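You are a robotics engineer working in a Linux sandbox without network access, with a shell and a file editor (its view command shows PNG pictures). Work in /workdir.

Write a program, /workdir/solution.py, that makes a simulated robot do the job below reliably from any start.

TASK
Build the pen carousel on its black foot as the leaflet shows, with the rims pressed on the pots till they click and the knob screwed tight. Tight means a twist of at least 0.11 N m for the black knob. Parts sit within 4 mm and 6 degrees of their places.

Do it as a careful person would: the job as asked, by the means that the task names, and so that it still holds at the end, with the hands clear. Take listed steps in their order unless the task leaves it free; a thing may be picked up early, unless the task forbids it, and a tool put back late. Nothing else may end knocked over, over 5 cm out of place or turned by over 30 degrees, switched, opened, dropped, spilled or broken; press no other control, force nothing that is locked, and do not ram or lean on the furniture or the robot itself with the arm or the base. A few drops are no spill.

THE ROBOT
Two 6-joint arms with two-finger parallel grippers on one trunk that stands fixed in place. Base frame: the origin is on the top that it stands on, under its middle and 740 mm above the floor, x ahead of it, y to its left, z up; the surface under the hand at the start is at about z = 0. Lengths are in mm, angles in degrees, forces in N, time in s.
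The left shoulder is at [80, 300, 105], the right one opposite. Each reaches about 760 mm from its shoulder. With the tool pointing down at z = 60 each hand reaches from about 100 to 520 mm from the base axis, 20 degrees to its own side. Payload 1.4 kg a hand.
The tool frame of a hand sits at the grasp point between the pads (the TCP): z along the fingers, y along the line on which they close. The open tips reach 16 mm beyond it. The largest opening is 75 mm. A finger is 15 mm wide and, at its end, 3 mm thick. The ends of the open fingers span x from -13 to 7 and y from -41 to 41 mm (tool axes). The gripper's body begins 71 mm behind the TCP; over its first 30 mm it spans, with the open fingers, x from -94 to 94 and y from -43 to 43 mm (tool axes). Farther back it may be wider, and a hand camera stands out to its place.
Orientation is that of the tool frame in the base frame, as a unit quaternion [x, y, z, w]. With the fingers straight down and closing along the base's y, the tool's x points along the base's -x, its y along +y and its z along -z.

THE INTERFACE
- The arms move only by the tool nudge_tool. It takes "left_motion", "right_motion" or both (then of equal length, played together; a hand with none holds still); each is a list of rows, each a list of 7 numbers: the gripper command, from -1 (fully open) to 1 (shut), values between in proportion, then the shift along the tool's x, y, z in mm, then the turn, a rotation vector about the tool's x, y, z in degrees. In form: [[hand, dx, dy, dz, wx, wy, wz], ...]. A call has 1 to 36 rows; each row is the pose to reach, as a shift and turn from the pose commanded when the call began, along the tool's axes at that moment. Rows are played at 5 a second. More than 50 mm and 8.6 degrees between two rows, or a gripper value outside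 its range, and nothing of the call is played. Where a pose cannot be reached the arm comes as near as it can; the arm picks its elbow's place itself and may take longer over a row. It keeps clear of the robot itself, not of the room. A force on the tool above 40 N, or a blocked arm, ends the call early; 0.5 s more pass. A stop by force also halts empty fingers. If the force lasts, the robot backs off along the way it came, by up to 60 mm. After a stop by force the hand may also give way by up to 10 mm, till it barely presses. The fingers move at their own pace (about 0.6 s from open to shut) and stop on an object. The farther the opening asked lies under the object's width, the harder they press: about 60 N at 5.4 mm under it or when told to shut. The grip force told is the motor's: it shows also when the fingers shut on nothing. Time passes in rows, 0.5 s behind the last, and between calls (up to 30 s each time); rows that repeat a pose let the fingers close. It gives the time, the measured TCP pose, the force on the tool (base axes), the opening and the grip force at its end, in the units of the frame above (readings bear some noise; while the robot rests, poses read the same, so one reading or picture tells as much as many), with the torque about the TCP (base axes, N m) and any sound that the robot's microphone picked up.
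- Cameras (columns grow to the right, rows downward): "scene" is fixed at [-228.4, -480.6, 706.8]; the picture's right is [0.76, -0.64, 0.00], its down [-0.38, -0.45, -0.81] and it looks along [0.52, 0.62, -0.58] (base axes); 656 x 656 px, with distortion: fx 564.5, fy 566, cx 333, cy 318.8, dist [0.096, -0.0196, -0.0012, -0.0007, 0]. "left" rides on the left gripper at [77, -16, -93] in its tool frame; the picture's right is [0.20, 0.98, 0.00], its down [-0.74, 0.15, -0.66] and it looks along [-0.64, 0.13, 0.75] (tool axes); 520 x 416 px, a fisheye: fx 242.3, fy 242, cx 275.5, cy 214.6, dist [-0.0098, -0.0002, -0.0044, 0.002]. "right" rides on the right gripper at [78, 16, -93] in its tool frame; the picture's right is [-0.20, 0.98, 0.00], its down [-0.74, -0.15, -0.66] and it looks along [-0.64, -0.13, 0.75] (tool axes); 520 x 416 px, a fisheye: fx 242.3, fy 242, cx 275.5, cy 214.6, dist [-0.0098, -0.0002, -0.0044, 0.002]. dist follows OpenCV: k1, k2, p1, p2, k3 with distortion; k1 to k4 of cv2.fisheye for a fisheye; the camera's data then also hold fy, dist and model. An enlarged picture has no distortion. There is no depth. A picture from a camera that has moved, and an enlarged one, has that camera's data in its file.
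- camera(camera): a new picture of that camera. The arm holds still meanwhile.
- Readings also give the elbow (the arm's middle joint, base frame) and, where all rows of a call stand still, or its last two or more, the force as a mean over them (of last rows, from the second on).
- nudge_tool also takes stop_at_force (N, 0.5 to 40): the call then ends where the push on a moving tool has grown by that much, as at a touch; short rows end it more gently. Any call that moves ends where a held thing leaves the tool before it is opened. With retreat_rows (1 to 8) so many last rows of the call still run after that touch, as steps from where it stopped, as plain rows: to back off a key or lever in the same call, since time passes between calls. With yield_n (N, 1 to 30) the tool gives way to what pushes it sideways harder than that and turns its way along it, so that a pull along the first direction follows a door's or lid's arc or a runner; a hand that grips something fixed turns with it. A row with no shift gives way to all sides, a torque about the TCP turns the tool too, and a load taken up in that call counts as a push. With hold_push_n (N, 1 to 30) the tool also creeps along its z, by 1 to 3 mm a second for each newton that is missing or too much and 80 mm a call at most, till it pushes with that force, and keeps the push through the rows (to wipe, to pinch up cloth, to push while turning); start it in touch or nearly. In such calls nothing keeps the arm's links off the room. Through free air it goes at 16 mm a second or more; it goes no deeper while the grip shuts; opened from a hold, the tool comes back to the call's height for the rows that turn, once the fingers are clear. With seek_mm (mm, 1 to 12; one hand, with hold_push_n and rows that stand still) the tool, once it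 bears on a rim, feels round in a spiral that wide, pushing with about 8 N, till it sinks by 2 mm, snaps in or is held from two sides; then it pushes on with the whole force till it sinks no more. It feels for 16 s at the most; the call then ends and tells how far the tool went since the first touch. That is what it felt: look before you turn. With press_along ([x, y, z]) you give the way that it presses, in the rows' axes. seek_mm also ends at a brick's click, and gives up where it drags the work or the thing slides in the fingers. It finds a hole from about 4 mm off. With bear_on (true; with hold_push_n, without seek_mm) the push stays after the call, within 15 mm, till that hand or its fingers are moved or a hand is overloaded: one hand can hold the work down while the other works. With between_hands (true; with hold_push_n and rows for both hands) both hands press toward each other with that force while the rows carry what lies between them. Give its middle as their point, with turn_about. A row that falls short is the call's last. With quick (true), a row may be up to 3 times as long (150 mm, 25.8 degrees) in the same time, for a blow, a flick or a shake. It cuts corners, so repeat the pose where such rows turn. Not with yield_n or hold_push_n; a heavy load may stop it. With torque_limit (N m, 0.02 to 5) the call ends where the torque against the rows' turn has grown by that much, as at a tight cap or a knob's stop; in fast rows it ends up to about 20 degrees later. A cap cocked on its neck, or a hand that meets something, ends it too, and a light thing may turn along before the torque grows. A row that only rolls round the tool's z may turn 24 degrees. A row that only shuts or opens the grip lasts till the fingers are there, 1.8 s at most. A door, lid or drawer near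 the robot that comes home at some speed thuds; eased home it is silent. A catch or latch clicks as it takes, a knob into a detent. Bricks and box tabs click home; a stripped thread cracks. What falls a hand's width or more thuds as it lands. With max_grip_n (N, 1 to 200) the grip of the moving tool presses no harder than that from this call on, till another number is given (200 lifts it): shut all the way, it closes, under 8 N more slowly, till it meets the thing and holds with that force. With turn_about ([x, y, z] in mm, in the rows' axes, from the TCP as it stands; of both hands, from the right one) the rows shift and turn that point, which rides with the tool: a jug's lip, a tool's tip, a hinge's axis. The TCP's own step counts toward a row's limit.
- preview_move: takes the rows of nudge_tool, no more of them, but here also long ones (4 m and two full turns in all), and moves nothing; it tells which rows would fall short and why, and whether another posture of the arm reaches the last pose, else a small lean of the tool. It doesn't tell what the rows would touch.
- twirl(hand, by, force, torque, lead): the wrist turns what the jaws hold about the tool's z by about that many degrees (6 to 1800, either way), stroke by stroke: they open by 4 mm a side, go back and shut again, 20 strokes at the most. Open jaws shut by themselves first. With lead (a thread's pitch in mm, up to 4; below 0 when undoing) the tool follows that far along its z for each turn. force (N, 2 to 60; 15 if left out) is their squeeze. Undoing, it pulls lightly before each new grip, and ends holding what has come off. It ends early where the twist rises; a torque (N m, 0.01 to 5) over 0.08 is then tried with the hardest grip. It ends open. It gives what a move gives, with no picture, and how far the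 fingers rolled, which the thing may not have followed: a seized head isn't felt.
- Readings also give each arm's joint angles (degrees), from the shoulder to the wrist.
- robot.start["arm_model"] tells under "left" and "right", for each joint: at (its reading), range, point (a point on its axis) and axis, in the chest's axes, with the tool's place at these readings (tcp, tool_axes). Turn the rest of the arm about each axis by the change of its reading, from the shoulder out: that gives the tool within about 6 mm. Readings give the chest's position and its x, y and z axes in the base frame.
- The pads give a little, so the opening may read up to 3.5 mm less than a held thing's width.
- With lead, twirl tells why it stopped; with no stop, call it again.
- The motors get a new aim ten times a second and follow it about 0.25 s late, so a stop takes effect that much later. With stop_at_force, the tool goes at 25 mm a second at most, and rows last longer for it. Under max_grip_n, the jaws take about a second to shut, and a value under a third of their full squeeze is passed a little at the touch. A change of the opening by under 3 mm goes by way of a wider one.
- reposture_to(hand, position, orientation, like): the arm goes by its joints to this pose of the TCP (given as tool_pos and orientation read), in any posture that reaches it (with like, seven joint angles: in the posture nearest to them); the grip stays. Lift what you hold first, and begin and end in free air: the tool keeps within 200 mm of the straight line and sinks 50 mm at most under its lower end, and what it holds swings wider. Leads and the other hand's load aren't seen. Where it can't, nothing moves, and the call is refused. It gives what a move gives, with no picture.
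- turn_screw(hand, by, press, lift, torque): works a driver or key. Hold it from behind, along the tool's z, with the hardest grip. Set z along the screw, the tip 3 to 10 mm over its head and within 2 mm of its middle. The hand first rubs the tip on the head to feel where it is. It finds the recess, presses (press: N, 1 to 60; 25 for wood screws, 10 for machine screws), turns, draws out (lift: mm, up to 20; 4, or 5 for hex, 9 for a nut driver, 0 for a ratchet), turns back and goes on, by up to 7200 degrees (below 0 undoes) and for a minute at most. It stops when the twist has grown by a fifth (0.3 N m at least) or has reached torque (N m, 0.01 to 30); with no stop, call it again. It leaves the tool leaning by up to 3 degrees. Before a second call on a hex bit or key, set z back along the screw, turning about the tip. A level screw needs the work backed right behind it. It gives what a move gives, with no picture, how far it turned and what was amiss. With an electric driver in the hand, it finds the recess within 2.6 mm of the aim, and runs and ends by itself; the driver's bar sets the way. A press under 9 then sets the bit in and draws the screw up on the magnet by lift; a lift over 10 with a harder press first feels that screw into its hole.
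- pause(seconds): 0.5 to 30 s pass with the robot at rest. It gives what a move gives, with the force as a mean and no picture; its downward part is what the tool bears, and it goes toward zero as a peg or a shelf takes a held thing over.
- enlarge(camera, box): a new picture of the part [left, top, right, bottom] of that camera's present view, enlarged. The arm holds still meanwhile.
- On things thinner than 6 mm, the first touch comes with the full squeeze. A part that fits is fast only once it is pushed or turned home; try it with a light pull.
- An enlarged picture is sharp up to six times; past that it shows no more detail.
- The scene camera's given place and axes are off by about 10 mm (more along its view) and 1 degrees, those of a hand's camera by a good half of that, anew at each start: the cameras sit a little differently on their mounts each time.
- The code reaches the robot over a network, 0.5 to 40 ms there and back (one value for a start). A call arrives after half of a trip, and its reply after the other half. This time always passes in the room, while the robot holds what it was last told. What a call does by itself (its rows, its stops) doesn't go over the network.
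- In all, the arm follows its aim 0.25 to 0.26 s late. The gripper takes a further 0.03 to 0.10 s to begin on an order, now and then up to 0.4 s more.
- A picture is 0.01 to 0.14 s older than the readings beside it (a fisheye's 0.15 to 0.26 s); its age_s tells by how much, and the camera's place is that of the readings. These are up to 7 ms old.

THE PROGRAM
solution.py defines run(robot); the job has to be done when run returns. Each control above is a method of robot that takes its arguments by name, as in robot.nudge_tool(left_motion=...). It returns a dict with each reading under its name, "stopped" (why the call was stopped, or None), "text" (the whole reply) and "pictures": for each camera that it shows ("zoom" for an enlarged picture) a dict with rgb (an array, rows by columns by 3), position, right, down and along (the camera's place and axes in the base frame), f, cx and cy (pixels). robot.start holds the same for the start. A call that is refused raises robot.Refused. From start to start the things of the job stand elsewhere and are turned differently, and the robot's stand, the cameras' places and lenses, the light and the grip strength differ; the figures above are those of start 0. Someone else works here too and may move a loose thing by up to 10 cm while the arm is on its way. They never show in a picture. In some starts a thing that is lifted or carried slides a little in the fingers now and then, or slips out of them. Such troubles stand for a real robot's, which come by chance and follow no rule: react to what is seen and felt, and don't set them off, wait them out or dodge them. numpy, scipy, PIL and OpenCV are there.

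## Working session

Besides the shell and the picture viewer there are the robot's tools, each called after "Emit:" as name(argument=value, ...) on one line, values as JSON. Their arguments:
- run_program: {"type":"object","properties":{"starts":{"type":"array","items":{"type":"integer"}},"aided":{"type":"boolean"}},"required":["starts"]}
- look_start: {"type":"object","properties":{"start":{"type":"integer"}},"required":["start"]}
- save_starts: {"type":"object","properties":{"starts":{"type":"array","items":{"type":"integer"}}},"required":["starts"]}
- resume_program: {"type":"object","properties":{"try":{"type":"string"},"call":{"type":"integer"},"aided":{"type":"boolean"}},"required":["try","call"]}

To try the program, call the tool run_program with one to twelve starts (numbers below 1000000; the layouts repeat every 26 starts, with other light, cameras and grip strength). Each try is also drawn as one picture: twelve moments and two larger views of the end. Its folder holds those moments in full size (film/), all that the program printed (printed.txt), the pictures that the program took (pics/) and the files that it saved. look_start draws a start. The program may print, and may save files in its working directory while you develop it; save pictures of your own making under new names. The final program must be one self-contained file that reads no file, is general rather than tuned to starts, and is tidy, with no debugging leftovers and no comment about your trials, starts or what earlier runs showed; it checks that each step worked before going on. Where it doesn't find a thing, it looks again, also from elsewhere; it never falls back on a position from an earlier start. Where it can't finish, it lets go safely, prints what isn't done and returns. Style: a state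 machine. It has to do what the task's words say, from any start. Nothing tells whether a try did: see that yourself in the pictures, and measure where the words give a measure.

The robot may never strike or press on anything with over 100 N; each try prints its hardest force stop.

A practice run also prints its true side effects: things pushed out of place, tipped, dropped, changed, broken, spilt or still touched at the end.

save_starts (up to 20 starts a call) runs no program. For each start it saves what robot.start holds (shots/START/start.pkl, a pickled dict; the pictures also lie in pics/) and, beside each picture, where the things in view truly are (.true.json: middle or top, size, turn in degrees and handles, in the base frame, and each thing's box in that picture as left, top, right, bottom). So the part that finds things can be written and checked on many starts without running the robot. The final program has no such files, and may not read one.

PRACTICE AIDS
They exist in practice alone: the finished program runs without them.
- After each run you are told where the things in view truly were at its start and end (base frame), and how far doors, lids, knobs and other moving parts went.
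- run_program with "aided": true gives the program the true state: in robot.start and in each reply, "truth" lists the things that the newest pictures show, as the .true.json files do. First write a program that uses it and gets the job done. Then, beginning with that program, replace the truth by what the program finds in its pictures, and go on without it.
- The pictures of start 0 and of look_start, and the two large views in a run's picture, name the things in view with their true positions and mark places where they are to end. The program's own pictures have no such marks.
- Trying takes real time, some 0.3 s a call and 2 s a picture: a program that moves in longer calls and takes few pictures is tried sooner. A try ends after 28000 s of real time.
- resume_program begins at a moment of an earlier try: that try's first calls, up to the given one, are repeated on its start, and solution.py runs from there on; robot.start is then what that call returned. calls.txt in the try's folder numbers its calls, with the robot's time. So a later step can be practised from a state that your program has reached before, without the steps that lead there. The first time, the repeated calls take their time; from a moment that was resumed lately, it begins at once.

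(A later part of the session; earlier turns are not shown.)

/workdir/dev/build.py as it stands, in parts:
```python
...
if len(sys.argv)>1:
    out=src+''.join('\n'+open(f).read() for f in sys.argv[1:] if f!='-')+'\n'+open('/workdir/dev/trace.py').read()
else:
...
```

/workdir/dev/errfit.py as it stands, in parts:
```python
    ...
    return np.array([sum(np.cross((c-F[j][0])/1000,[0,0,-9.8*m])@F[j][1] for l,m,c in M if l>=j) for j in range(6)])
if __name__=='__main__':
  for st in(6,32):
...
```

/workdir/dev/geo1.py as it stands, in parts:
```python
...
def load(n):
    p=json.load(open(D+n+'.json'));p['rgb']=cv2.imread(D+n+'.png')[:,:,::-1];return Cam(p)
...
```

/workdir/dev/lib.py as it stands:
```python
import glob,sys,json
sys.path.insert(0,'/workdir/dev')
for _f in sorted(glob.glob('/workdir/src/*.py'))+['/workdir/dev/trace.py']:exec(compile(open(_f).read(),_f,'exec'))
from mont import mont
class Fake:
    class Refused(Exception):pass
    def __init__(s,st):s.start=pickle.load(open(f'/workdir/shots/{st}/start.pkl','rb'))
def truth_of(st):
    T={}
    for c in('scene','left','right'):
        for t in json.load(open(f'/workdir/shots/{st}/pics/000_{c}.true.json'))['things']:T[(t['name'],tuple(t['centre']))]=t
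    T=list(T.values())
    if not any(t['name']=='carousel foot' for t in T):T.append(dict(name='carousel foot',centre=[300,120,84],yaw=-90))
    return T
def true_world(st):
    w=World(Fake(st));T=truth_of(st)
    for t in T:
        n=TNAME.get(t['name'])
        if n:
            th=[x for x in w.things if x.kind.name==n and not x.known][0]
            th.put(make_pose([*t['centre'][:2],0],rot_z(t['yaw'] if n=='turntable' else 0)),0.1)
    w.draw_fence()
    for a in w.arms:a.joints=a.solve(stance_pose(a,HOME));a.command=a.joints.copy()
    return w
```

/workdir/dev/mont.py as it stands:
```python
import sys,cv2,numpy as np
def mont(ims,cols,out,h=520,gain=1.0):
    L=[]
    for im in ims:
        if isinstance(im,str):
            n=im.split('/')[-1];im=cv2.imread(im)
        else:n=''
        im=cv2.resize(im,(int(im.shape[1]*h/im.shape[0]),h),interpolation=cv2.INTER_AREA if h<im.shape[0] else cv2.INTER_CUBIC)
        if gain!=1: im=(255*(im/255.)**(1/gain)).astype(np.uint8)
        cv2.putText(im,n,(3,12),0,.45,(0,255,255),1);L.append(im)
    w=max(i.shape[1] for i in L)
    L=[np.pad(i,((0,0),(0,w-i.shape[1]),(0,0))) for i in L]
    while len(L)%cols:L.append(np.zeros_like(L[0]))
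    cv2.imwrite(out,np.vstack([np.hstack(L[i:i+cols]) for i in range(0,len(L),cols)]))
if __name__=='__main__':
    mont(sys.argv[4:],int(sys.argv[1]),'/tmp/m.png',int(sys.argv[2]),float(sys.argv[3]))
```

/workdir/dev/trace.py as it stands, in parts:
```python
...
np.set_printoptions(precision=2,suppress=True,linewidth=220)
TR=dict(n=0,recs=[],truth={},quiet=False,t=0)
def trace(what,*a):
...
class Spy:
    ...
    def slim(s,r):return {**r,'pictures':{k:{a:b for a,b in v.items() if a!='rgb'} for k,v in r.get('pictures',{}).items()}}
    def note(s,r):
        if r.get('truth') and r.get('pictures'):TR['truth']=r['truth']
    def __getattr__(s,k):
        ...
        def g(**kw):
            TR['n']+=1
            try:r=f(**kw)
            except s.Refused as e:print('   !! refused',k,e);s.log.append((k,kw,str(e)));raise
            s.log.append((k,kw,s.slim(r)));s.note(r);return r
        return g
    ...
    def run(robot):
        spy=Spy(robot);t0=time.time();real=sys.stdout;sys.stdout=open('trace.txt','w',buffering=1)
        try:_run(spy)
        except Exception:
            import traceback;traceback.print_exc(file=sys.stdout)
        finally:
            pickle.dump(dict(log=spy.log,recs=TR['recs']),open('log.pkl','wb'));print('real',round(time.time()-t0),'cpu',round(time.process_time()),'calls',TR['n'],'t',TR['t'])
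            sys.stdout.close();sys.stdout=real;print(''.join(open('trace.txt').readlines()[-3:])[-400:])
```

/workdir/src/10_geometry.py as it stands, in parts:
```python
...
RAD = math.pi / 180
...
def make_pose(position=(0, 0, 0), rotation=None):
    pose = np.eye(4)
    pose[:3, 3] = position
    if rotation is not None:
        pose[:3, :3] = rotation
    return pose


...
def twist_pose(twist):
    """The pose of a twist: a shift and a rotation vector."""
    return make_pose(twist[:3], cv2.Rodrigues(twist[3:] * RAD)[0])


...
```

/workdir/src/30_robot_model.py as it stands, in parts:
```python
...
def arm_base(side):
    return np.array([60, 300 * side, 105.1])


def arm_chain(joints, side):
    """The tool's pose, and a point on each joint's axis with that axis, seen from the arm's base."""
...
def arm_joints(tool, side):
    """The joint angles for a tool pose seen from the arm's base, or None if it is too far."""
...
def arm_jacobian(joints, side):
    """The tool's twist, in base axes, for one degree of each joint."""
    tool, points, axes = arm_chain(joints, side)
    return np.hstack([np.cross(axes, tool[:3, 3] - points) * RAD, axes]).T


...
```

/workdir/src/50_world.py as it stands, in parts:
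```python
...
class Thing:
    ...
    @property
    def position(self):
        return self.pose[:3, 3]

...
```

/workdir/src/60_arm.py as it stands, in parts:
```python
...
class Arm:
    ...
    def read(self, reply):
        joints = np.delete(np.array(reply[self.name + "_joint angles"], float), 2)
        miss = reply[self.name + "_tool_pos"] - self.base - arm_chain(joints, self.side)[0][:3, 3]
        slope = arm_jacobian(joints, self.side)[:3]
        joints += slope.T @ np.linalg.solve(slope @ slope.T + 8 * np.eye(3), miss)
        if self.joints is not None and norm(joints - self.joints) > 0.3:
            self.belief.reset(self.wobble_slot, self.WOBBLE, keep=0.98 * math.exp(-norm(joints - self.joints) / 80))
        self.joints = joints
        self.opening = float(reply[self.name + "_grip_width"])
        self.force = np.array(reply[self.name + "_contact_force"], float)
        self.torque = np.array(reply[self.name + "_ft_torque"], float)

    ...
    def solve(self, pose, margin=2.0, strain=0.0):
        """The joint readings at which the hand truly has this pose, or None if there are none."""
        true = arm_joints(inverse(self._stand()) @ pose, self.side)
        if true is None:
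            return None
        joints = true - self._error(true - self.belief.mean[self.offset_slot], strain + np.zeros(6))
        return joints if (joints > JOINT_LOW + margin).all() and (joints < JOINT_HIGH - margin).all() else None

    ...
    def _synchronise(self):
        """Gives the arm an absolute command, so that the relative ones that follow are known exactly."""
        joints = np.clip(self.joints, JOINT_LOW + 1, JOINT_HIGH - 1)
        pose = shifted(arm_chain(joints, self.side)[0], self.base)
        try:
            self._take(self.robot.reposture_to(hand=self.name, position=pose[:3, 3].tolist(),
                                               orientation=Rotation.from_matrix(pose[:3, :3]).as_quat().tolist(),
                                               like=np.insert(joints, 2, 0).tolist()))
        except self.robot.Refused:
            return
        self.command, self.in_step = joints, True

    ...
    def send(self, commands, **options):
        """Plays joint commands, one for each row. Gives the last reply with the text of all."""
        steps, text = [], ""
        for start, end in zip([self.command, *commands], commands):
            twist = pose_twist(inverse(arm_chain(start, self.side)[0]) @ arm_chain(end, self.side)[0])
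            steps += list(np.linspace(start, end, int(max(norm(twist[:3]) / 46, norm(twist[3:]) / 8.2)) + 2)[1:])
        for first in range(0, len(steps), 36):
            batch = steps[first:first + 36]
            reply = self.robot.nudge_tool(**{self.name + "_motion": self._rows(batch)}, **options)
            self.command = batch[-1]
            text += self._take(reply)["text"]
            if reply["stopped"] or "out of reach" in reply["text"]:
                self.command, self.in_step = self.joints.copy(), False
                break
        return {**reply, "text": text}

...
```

View /workdir/runs/007_start0/film.png

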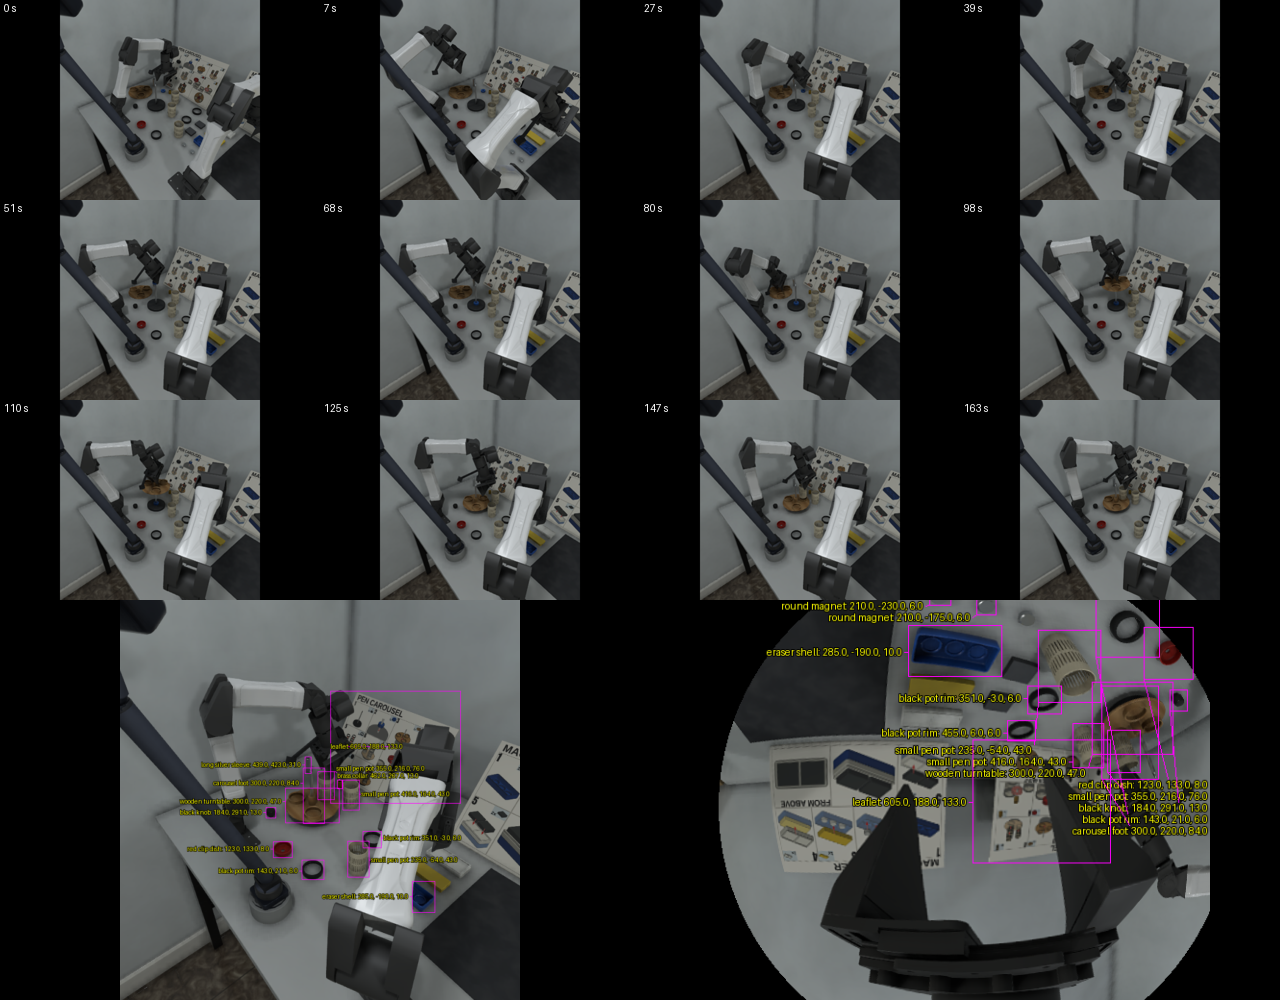

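```bash
cd /workdir && cat > dev/steps.py <<'E'
import sys;sys.path.insert(0,'/workdir/dev')
from lib import *
def replay(run,name='left'):
    L=pickle.load(open(f'/workdir/runs/{run}/log.pkl','rb'))['log'];side=1 if name=='left' else -1
    cmd=None
    for n,(k,kw,r) in enumerate(L):
        if isinstance(r,str) or name+'_joint angles' not in r:continue
        q=np.delete(np.array(r[name+'_joint angles'],float),2);rows=None
        miss=r[name+'_tool_pos']-arm_base(side)-arm_chain(q,side)[0][:3,3];S=arm_jacobian(q,side)[:3];q=q+S.T@np.linalg.solve(S@S.T+8*np.eye(3),miss)
        if k=='reposture_to' and kw['hand']==name:cmd=make_pose(kw['position']-arm_base(side),Rotation.from_quat(kw['orientation']).as_matrix())
        if k=='nudge_tool' and name+'_motion' in kw and cmd is not None:
            rows=[arm_joints(cmd@twist_pose(np.array(x[1:])),side) for x in kw[name+'_motion']];cmd=cmd@twist_pose(np.array(kw[name+'_motion'][-1][1:]))
        if cmd is not None:yield n,k,arm_joints(cmd,side),q,rows,r
if __name__=='__main__':
    pc=pq=0
    for n,k,c,q,rows,r in replay(sys.argv[1],sys.argv[4] if len(sys.argv)>4 else 'left'):
        if int(sys.argv[2])<=n<=int(sys.argv[3]) and (rows or abs(q-pq).max()>.03):print(n,len(rows or []),'dc',c-pc,'dq',q-pq,'strain',c-q)
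        pc,pq=c,q
E
python3 dev/steps.py 007_start0 21 54; python3 dev/steps.py 007_start0 130 147
```

```text
21 12 dc [  8.46  40.76  14.98 -56.99 -15.08 -21.31] dq [  8.1   39.29  17.21 -57.1  -14.09 -20.7 ] strain [ 0.1   1.12 -1.31 -0.94 -1.23 -0.84]
24 3 dc [-0.    1.62 -0.32 -0.23 -1.12 -0.1 ] dq [-0.01  1.66 -0.19 -0.52 -1.29 -0.1 ] strain [ 0.11  1.08 -1.43 -0.65 -1.06 -0.83]
25 6 dc [-0.83  2.61  6.34 -6.23  1.25  0.98] dq [-0.37  2.44  4.17 -5.9  -0.02  0.1 ] strain [-0.35  1.26  0.75 -0.99  0.21  0.05]
27 3 dc [ 0.    0.63  0.12 -1.19  0.36  0.  ] dq [ 0.   0.6  0.  -0.4  0.1 -0.1] strain [-0.35  1.29  0.87 -1.78  0.47  0.15]
28 3 dc [-0.    0.    0.21 -0.85  0.24  0.25] dq [ 0.   -0.    0.02 -0.08  0.1   0.1 ] strain [-0.35  1.29  1.05 -2.55  0.61  0.3 ]
29 3 dc [ 0.    0.    0.2  -0.78  0.16  0.26] dq [-0.01  0.02 -0.02 -0.02  0.01  0.2 ] strain [-0.34  1.27  1.27 -3.31  0.76  0.36]
30 3 dc [ 0.   -0.    0.2  -0.78  0.17  0.  ] dq [ 0.01 -0.1   0.2  -0.3   0.1   0.2 ] strain [-0.35  1.38  1.27 -3.79  0.84  0.16]
31 3 dc [-0.   -0.   -0.   -0.49  0.   -1.74] dq [-0.01  0.03 -0.05  0.03  0.01 -0.1 ] strain [-0.34  1.34  1.32 -4.31  0.83 -1.48]
33 5 dc [0. 0. 0. 0. 0. 0.] dq [-0.06  0.41  0.42 -3.09  0.23 -0.91] strain [-0.28  0.93  0.9  -1.22  0.6  -0.57]
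34 6 dc [ 0.83 -4.69 -6.7   9.83 -1.99  1.44] dq [ 0.4  -2.39 -4.62  7.88 -0.14  0.51] strain [ 0.16 -1.37 -1.19  0.73 -1.24  0.36]
36 10 dc [ 13.88 -19.95 -25.49  45.    14.08  18.28] dq [ 13.66 -20.51 -25.45  44.66  12.01  17.9 ] strain [ 0.38 -0.81 -1.23  1.07  0.82  0.74]
37 6 dc [ 12.08 -11.65  20.71 -12.01   3.54   4.01] dq [ 11.99 -11.42  18.12  -9.47   3.5    4.2 ] strain [ 0.47 -1.04  1.36 -1.47  0.86  0.55]
41 3 dc [ 0.34 -0.95  2.09  3.97  1.15 -2.81] dq [ 0.02 -1.02  2.37  1.49  0.99 -1.9 ] strain [ 0.79 -0.97  1.08  1.01  1.02 -0.36]
42 3 dc [ 0.33 -0.   -2.68  0.    0.    2.35] dq [ 0.46 -0.13 -0.52  0.11  0.12  1.19] strain [ 0.65 -0.84 -1.09  0.9   0.9   0.8 ]
43 3 dc [-1.63  2.67  2.43 -2.7   0.    0.34] dq [-0.99  1.56  0.28 -0.77  0.19  0.3 ] strain [ 0.01  0.28  1.06 -1.02  0.7   0.84]
44 3 dc [ 1.53 -2.67 -0.    2.68 -2.41  0.11] dq [ 0.73 -2.1   0.35  0.76 -1.22  0.3 ] strain [ 0.82 -0.29  0.71  0.89 -0.49  0.64]
45 3 dc [ 0.18  1.56 -2.27 -2.21  2.6  -1.58] dq [ 0.22  0.72 -0.36 -0.08  1.05 -0.61] strain [ 0.78  0.56 -1.21 -1.24  1.06 -0.32]
49 3 dc [-1.37 -1.32  3.08 -0.89 -2.08 -0.  ] dq [-0.37 -0.44  1.16 -0.8  -0.32 -0.19] strain [-0.22 -0.33  0.72 -1.33 -0.7  -0.13]
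50 3 dc [-0.24  0.   -2.42 -0.   -0.22  1.35] dq [-0.16 -0.01 -0.5  -0.1  -0.12  0.41] strain [-0.3  -0.32 -1.2  -1.23 -0.8   0.82]
51 3 dc [ 0.   -0.    0.    0.   -0.12  0.09] dq [-0.11  0.02 -0.03 -0.14 -0.3  -0.  ] strain [-0.19 -0.34 -1.17 -1.09 -0.62  0.91]
52 3 dc [1.44 0.   0.   2.36 2.17 0.2 ] dq [ 0.41 -0.06 -0.12  0.63  0.39  0.3 ] strain [ 0.83 -0.28 -1.05  0.64  1.15  0.8 ]
53 3 dc [ 0.08 -0.    2.14 -2.48  0.14 -1.67] dq [ 0.32  0.06  0.04 -0.62  0.49 -0.2 ] strain [ 0.59 -0.34  1.06 -1.22  0.81 -0.68]
54 8 dc [-1.56 -1.1   6.07 -4.54 -2.09  0.09] dq [-0.47 -0.47  5.92 -4.51 -0.45  0.29] strain [-0.49 -0.98  1.2  -1.24 -0.82 -0.87]
130 8 dc [-22.56  -8.82  18.92 -12.     3.24   6.93] dq [-22.03  -6.75  17.08 -10.28   3.22   6.9 ] strain [-0.49 -1.03  0.68 -0.94  0.79  0.68]
134 3 dc [-0.6   0.    1.97 -2.27 -1.93 -1.57] dq [-0.46  0.    1.44 -1.67 -0.32 -0.09] strain [-0.63 -1.03  1.21 -1.54 -0.82 -0.8 ]
135 3 dc [-0.1   0.    0.53 -0.64  0.   -0.39] dq [-0.27  0.01  0.72 -0.89 -0.22 -0.4 ] strain [-0.45 -1.04  1.03 -1.28 -0.6  -0.79]
136 3 dc [ 1.23  0.   -2.5   2.54  1.75 -0.08] dq [ 0.28 -0.04 -0.63  0.63  0.21 -0.4 ] strain [ 0.5  -0.99 -0.84  0.63  0.94 -0.47]
137 3 dc [ 0.   -0.    2.36 -2.33  0.    1.6 ] dq [ 0.01 -0.04  0.69 -0.77 -0.    0.2 ] strain [ 0.5  -0.95  0.83 -0.93  0.94  0.94]
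138 3 dc [ 0.   -0.   -1.94  2.09  0.    0.24] dq [-0.01  0.02 -0.09  0.5   0.31  0.5 ] strain [ 0.51 -0.97 -1.02  0.66  0.64  0.68]
142 3 dc [ 0.23  0.    2.32 -2.31 -1.81  0.  ] dq [ 0.35  0.    0.12 -0.38 -0.27  0.09] strain [ 0.39 -0.97  1.17 -1.27 -0.9   0.59]
143 3 dc [-1.26 -0.    0.34 -0.34 -0.12 -1.56] dq [-0.39 -0.02  0.57 -0.61 -0.31 -0.2 ] strain [-0.48 -0.95  0.94 -1.   -0.71 -0.78]
144 3 dc [ 0.   -0.   -2.26  2.11  2.1  -0.26] dq [ 0.01  0.   -0.1   0.09  0.6  -0.4 ] strain [-0.49 -0.95 -1.22  1.02  0.79 -0.64]
145 3 dc [ 0.    0.   -0.19  0.35 -1.88  1.78] dq [-0.21  0.01 -0.23  0.57 -0.49  0.4 ] strain [-0.28 -0.96 -1.18  0.8  -0.59  0.74]
146 3 dc [ 1.08  0.   -0.   -2.18  0.   -0.  ] dq [ 0.33 -0.04  0.01 -0.26 -0.12  0.1 ] strain [ 0.47 -0.92 -1.19 -1.12 -0.48  0.64]
147 7 dc [-1.2   2.27  5.78 -3.76  1.69 -1.68] dq [-0.4   0.43  3.34 -3.59  0.4  -0.7 ] strain [-0.33  0.92  1.25 -1.29  0.81 -0.34]
```

```bash
cd /workdir && cat > dev/ov.py <<'E'
"""ov.py run cols height n[:kind]... overlays fitted outlines"""
import sys,glob,pickle,cv2,numpy as np
sys.path.insert(0,'/workdir/dev')
from mont import mont
run=sys.argv[1];D=pickle.load(open(f'/workdir/runs/{run}/log.pkl','rb'));ims=[]
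for a in sys.argv[4:]:
    n,*kind=a.split(':');n=int(n);f=glob.glob(f'/workdir/runs/{run}/pics/{n:03d}_*.png')+glob.glob(f'/workdir/runs/{run}/p{n:04d}.*')
    im=cv2.imread(f[0]);im=(255*np.clip(im/np.percentile(im,97),0,1)**.6).astype(np.uint8);S=3;im=cv2.resize(im,None,fx=S,fy=S,interpolation=cv2.INTER_CUBIC);box=None
    for r in D['recs']:
        if r['n']==n and (not kind or r['kind'].startswith(kind[0])):
            for px,c in zip(r['px'],((255,128,0),(0,255,0) if r['found'] else (0,0,255))):
                if px is r['px'][0] and r['found']:continue
                for p in px:cv2.circle(im,tuple(np.round(((p+.5)*S-.5)*16).astype(int)),24,c,-1,cv2.LINE_AA,4)
            if kind and len(r['px'][-1]):box=r['px'][-1]*S
    if box is not None:
        m=(box.min(0)+box.max(0))/2;h=np.ptp(box,axis=0).max()/2*1.15+15;x0,y0=np.maximum(m-h,0).astype(int);im=im[y0:int(m[1]+h),x0:int(m[0]+h)].copy()
    cv2.putText(im,a,(3,im.shape[0]//18),0,im.shape[0]/600,(0,255,255),max(1,im.shape[0]//400));ims.append(im)
mont(ims,int(sys.argv[2]),'/tmp/m.png',int(sys.argv[3]))
E
grep '^      \[' runs/007_start0/trace.txt | awk '{print $1,$2,$3,$5,$7,$9,$NF}' | grep -E 'MISS|turntable|foot' | sed 's/\[//;s/\]//g' | tr '\n' ';' ; ls runs/007_start0/pics | wc -l; python3 dev/ov.py 007_start0 3 480 67:turn 17:turn 38:foot 40:foot 39:foot 115:pot
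```

```text
8 scene+ turntable 0.83 0.57 0.97 -1.1;8 scene+ foot 1.00 0.85 0.99 ;8 scene+ rim 0.91 0.54 0.66 MISS;10 left turntable 0.86 0.64 0.96 0.8;10 left foot 1.00 0.85 0.99 -0.2;10 left collar 1.00 0.63 0.41 MISS;12 left turntable 0.69 0.69 0.95 -0.1;12 left foot 1.00 0.80 0.97 ;12 left collar 1.00 0.61 0.45 MISS;14 left turntable 1.00 0.68 0.96 0.7;14 left foot 0.62 0.64 1.00 ;14 left collar 1.00 0.64 0.42 MISS;16 right turntable 0.92 0.63 0.94 -2.6;16 right foot 1.00 0.85 0.98 0.1;18 right turntable 0.96 0.64 0.92 -0.8;18 right foot 0.90 0.81 0.97 ;18 right rim 1.00 0.60 0.66 MISS;20 right turntable 0.95 0.62 0.89 -0.2;20 right foot 0.86 0.83 0.98 -0.1;22 left collar 1.00 0.69 0.57 MISS;26 left+ blue seen sup col MISS;32 left+ blue seen sup col MISS;35 left+ blue seen sup col MISS;38 left blue seen sup col MISS;38 left foot 0.56 0.81 1.00 ;38 left collar 1.00 0.63 0.48 MISS;38 left rim 0.35 0.47 0.78 MISS;39 scene+ foot 1.00 0.66 0.98 ;40 right+ foot 0.84 0.82 1.00 0.1;46 left turntable 0.51 0.69 0.95 ;46 left blue seen sup col MISS;46 left foot 0.62 0.89 1.00 -0.1;46 left collar 1.00 0.59 0.48 MISS;46 left rim 0.39 0.47 0.80 MISS;47 scene+ foot 0.99 0.70 0.98 ;48 right+ foot 0.85 0.85 1.00 ;62 left turntable 0.46 0.69 0.95 ;62 left foot 0.59 0.88 0.93 -0.1;62 left collar 1.00 0.59 0.49 MISS;63 scene+ turntable 0.74 0.60 0.98 ;63 scene+ foot 1.00 0.71 0.96 ;66 left turntable 0.93 0.58 0.97 1.1;66 left collar 1.00 0.68 0.48 MISS;67 left+ turntable 1.00 0.62 0.97 0.1;72 left+ turntable 0.96 0.60 0.94 0.3;76 left+ turntable 0.96 0.59 0.93 ;79 left+ turntable 0.94 0.60 0.94 -3.9;84 left turntable 0.94 0.68 0.93 -0.3;85 scene+ foot 0.91 0.77 0.98 ;85 scene+ turntable 0.73 0.65 0.97 -0.3;86 right+ foot 0.84 0.80 0.96 ;86 right+ turntable 0.94 0.71 0.89 -0.1;92 left turntable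 0.94 0.67 0.93 ;93 scene+ foot 0.90 0.75 0.96 ;93 scene+ turntable 0.73 0.61 0.99 MISS;94 right+ foot 0.83 0.80 0.97 ;94 right+ turntable 0.94 0.75 0.92 -0.1;110 left turntable 0.51 0.58 1.00 0.7;110 left collar 0.71 0.58 0.50 MISS;111 scene+ turntable 0.94 0.58 0.99 -0.9;111 scene+ foot 0.32 0.79 1.00 ;114 left collar 1.00 0.62 0.47 MISS;131 left turntable 0.57 0.62 1.00 -0.2;132 scene+ turntable 0.92 0.60 0.99 -0.1;133 right+ turntable 0.93 0.71 0.98 -0.1;139 left turntable 0.58 0.58 1.00 -0.3;139 left foot 0.32 0.56 1.00 ;139 left collar 1.00 0.70 0.56 MISS;140 scene+ turntable 0.92 0.59 0.99 ;141 right+ turntable 0.92 0.71 0.98 ;151 left turntable 0.55 0.62 1.00 -0.1;152 scene+ turntable 0.92 0.60 0.99 ;152 scene+ foot 0.31 0.90 1.00 ;120Traceback (most recent call last):
  File "/workdir/dev/ov.py", line 8, in <module>
    im=cv2.imread(f[0]);im=(255*np.clip(im/np.percentile(im,97),0,1)**.6).astype(np.uint8);S=3;im=cv2.resize(im,None,fx=S,fy=S,interpolation=cv2.INTER_CUBIC);box=None
                  ~^^^
IndexError: list index out of range
```

View /tmp/m.png

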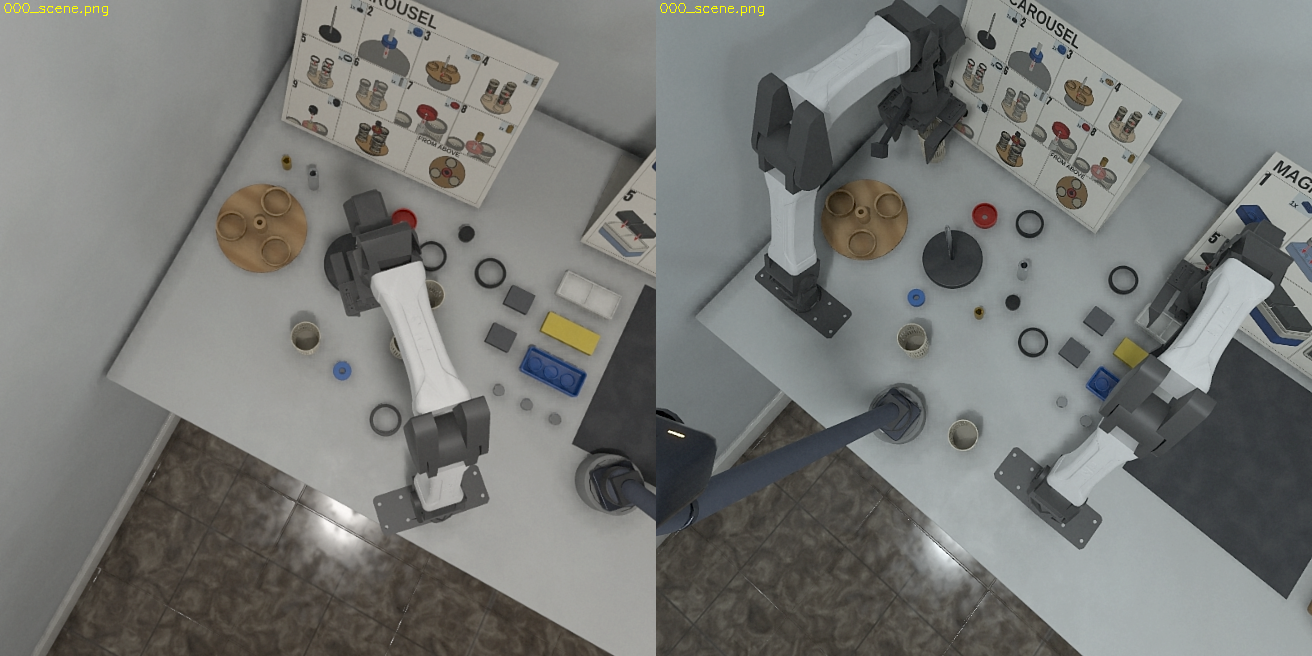

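```bash
cd /workdir && ls runs/007_start0/pics | grep png | tr '\n' ' '; df -h /workdir | tail -1; rm /tmp/m.png; python3 dev/ov.py 007_start0 3 480 67:turn 94:turn 84:turn 40:foot 39:foot 115:pot 26:blue 35:blue 38:blue
```

```text
000_left.png 000_right.png 000_scene.png 006_scene.png 007_zoom.png 008_zoom.png 009_zoom.png 011_left.png 013_left.png 016_left.png 018_right.png 021_right.png 023_right.png 026_left.png 027_zoom.png 030_zoom.png 037_zoom.png 041_zoom.png 045_left.png 046_zoom.png 047_zoom.png 054_left.png 055_zoom.png 056_zoom.png 064_zoom.png 067_zoom.png 069_zoom.png 073_left.png 074_zoom.png 078_left.png 079_zoom.png 085_zoom.png 089_zoom.png 093_zoom.png 099_left.png 100_zoom.png 101_zoom.png 108_left.png 109_zoom.png 110_zoom.png 119_zoom.png 121_zoom.png 124_zoom.png 126_zoom.png 129_left.png 130_zoom.png 134_left.png 135_zoom.png 139_zoom.png 146_zoom.png 150_zoom.png 153_left.png 154_zoom.png 155_zoom.png 162_left.png 163_zoom.png 164_zoom.png 172_zoom.png 175_left.png 176_zoom.png /dev/vda        252G  1.7G   80G   3% /Traceback (most recent call last):
  File "/workdir/dev/ov.py", line 8, in <module>
    im=cv2.imread(f[0]);im=(255*np.clip(im/np.percentile(im,97),0,1)**.6).astype(np.uint8);S=3;im=cv2.resize(im,None,fx=S,fy=S,interpolation=cv2.INTER_CUBIC);box=None
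                  ~^^^
IndexError: list index out of range
```

View /tmp/m.png

```text
The path /tmp/m.png does not exist. Please provide a valid path.
```

```bash
cd /workdir && python3 - <<'E'
import pickle,glob,shutil
L=pickle.load(open('runs/007_start0/log.pkl','rb'))['log']
ns=[n for n,(k,kw,r) in enumerate(L) if k in('camera','enlarge')];fs=sorted(glob.glob('runs/007_start0/pics/*.png'))[3:]
print(len(ns),len(fs))
for n,f in zip(ns,fs):shutil.copy(f,f'runs/007_start0/p{n:04d}.png')
p='dev/trace.py';s=open(p).read()
s=s.replace("s.log.append((k,kw,s.slim(r)));s.note(r);return r","""for v in r.get('pictures',{}).values():TR['pics'][TR['n']]=cv2.imencode('.jpg',v['rgb'][...,::-1],[cv2.IMWRITE_JPEG_QUALITY,97,cv2.IMWRITE_JPEG_SAMPLING_FACTOR,cv2.IMWRITE_JPEG_SAMPLING_FACTOR_444])[1]
            s.log.append((k,kw,s.slim(r)));s.note(r);return r""").replace("TR=dict(n=0,","TR=dict(n=0,pics={},").replace("recs=TR['recs'])","recs=TR['recs'],pics=TR['pics'])")
open(p,'w').write(s)
D=pickle.load(open('runs/007_start0/log.pkl','rb'));import numpy as np
D['pics']={n:np.fromfile(f,np.uint8) for n,f in zip(ns,fs)};pickle.dump(D,open('runs/007_start0/log.pkl','wb'))
p='dev/ov.py';s=open(p).read()
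s=s.replace(";f=glob.glob(f'/workdir/runs/{run}/pics/{n:03d}_*.png')+glob.glob(f'/workdir/runs/{run}/p{n:04d}.*')","").replace("cv2.imread(f[0])","cv2.imdecode(D['pics'][n],1)")
open(p,'w').write(s)
E
rm runs/007_start0/p0*.png; sed -n 1,12p runs/007_start0/calls.txt | cut -c1-150; python3 dev/ov.py 007_start0 3 480 67:turn 94:turn 84:turn 40:foot 39:foot 115:pot 26:blue 35:blue 38:blue
```

```text
57 57
1 0.8 s reposture_to
2 3.7 s nudge_tool
3 4.4 s reposture_to
4 7.2 s nudge_tool
5 7.2 s camera
6 7.2 s enlarge
7 7.3 s enlarge
8 7.3 s enlarge
9 9.4 s nudge_tool
10 9.4 s camera
11 11.7 s nudge_tool
12 11.7 s camera
```

View /tmp/m.png

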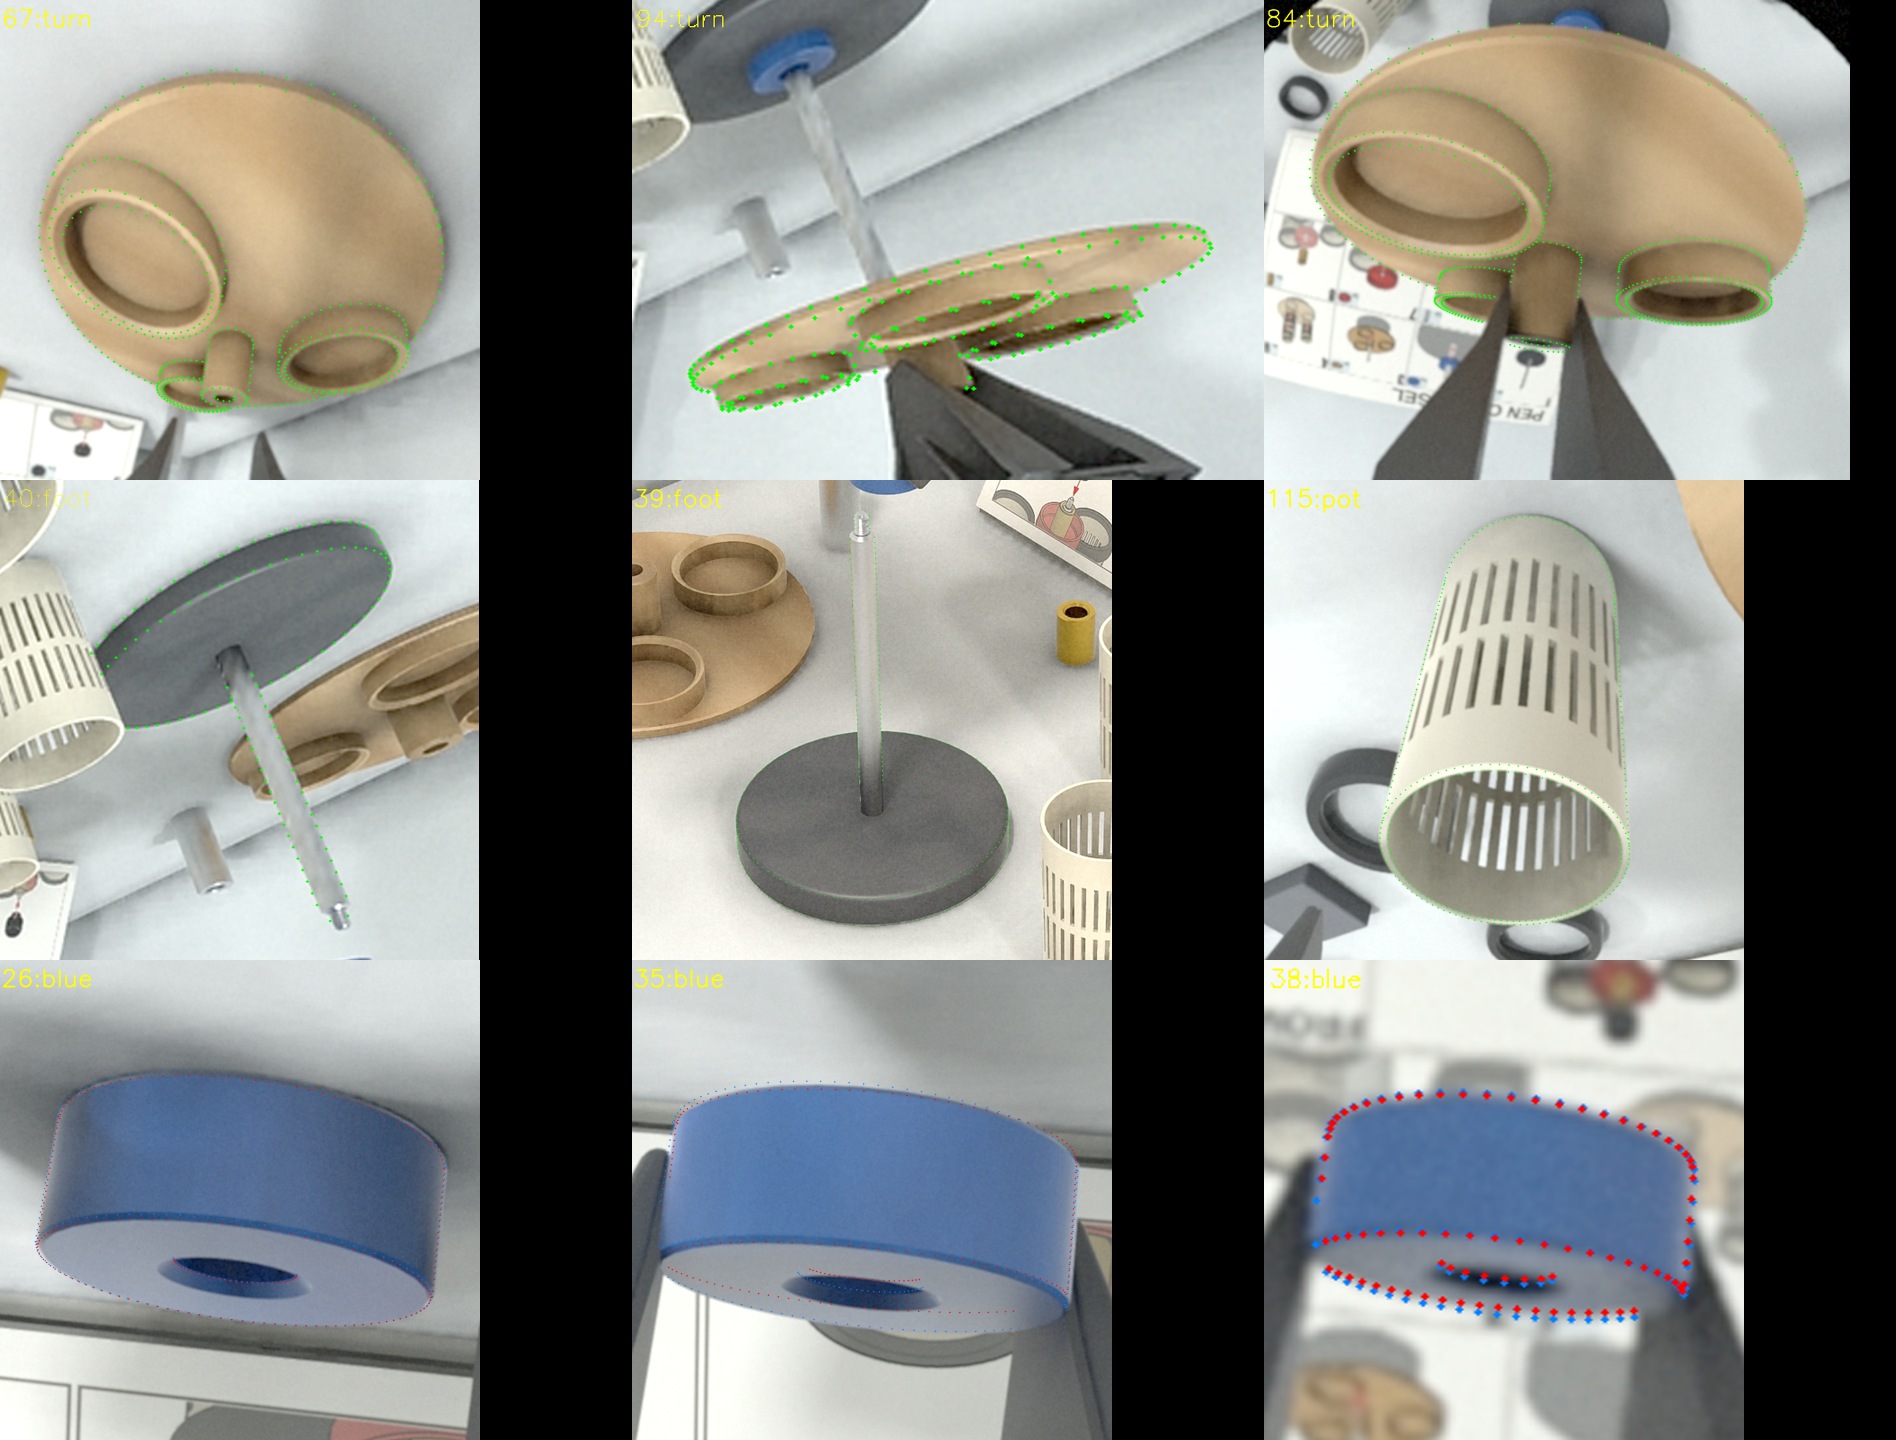

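```bash
cd /workdir && cat > /tmp/k.py <<'E'
import sys;sys.path.insert(0,'/workdir/dev')
from steps import *
for n,k,c,q,rows,r in replay(sys.argv[1]):
    if rows and any(a<=n<=b for a,b in eval(sys.argv[2])):
        J=arm_jacobian(q,1);tau=J[:3].T@r['left_contact_force']/RAD/1000+J[3:].T@r['left_ft_torque']
        print(n,'strain',c-q,'tau',-tau,'F',r['left_contact_force'])
E
python3 /tmp/k.py 007_start0 "[(24,37),(134,147)]"
```

```text
24 strain [ 0.11  1.08 -1.43 -0.65 -1.06 -0.83] tau [-0.36 -0.25 -0.64 -0.4   0.15 -0.09] F [-1.4, -1.1, -0.4]
25 strain [-0.35  1.26  0.75 -0.99  0.21  0.05] tau [-0.15  0.17  0.05 -0.06  0.09 -0.07] F [-0.3, -0.5, 0.7]
27 strain [-0.35  1.29  0.87 -1.78  0.47  0.15] tau [-0.52  2.26  1.24  0.02  0.25 -0.05] F [-2.4, -1.6, 7.0]
28 strain [-0.35  1.29  1.05 -2.55  0.61  0.3 ] tau [-0.4   2.04  0.68 -0.3   0.2  -0.04] F [-3.8, -1.3, 6.7]
29 strain [-0.34  1.27  1.27 -3.31  0.76  0.36] tau [-0.41  2.35  0.91 -0.28  0.19 -0.1 ] F [-3.9, -1.5, 7.7]
30 strain [-0.35  1.38  1.27 -3.79  0.84  0.16] tau [ 0.48  2.75  1.17 -0.22 -0.2   0.01] F [-4.5, 0.8, 8.8]
31 strain [-0.34  1.34  1.32 -4.31  0.83 -1.48] tau [-0.53  2.44  0.86 -0.35  0.24 -0.2 ] F [-4.3, -2.1, 8.1]
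33 strain [-0.28  0.93  0.9  -1.22  0.6  -0.57] tau [-0.19  0.88  0.61  0.08  0.12 -0.06] F [-0.4, -0.6, 2.7]
34 strain [ 0.16 -1.37 -1.19  0.73 -1.24  0.36] tau [-0.   -0.31 -0.21 -0.   -0.07  0.04] F [0.2, 0.0, -1.0]
36 strain [ 0.38 -0.81 -1.23  1.07  0.82  0.74] tau [-0.05 -0.4  -0.39 -0.04  0.03  0.05] F [0.3, 0.0, -1.4]
37 strain [ 0.47 -1.04  1.36 -1.47  0.86  0.55] tau [ 0.08 -0.03  0.47  0.42 -0.03  0.01] F [1.8, -0.2, 0.7]
134 strain [-0.63 -1.03  1.21 -1.54 -0.82 -0.8 ] tau [ 0.15  0.28  0.96  0.64 -0.09  0.  ] F [2.6, -0.3, 1.4]
135 strain [-0.45 -1.04  1.03 -1.28 -0.6  -0.79] tau [ 0.    0.06  0.46  0.32  0.01 -0.07] F [1.4, -0.6, 0.6]
136 strain [ 0.5  -0.99 -0.84  0.63  0.94 -0.47] tau [ 0.21 -0.43 -0.5  -0.1  -0.06 -0.03] F [-0.1, 0.6, -1.6]
137 strain [ 0.5  -0.95  0.83 -0.93  0.94  0.94] tau [ 0.05  0.2   0.65  0.41 -0.03  0.04] F [1.7, -0.2, 1.0]
138 strain [ 0.51 -0.97 -1.02  0.66  0.64  0.68] tau [ 0.16 -0.27 -0.4  -0.12 -0.04  0.03] F [-0.3, 0.7, -1.1]
142 strain [ 0.39 -0.97  1.17 -1.27 -0.9   0.59] tau [ 0.24  0.12  0.67  0.5  -0.16  0.05] F [2.2, 0.2, 0.7]
143 strain [-0.48 -0.95  0.94 -1.   -0.71 -0.78] tau [-0.11  0.13  0.55  0.38  0.05 -0.02] F [1.4, -0.8, 0.7]
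144 strain [-0.49 -0.95 -1.22  1.02  0.79 -0.64] tau [-0.25 -0.38 -0.38 -0.    0.14 -0.04] F [-0.2, -0.8, -1.5]
145 strain [-0.28 -0.96 -1.18  0.8  -0.59  0.74] tau [-0.06 -0.29 -0.36 -0.06  0.04  0.  ] F [-0.3, -0.1, -1.2]
146 strain [ 0.47 -0.92 -1.19 -1.12 -0.48  0.64] tau [ 0.16 -0.31 -0.49 -0.24 -0.11  0.03] F [-0.5, 0.7, -1.0]
147 strain [-0.33  0.92  1.25 -1.29  0.81 -0.34] tau [-0.18  1.08  1.03 -0.06  0.17 -0.08] F [-0.4, -0.6, 4.3]
```

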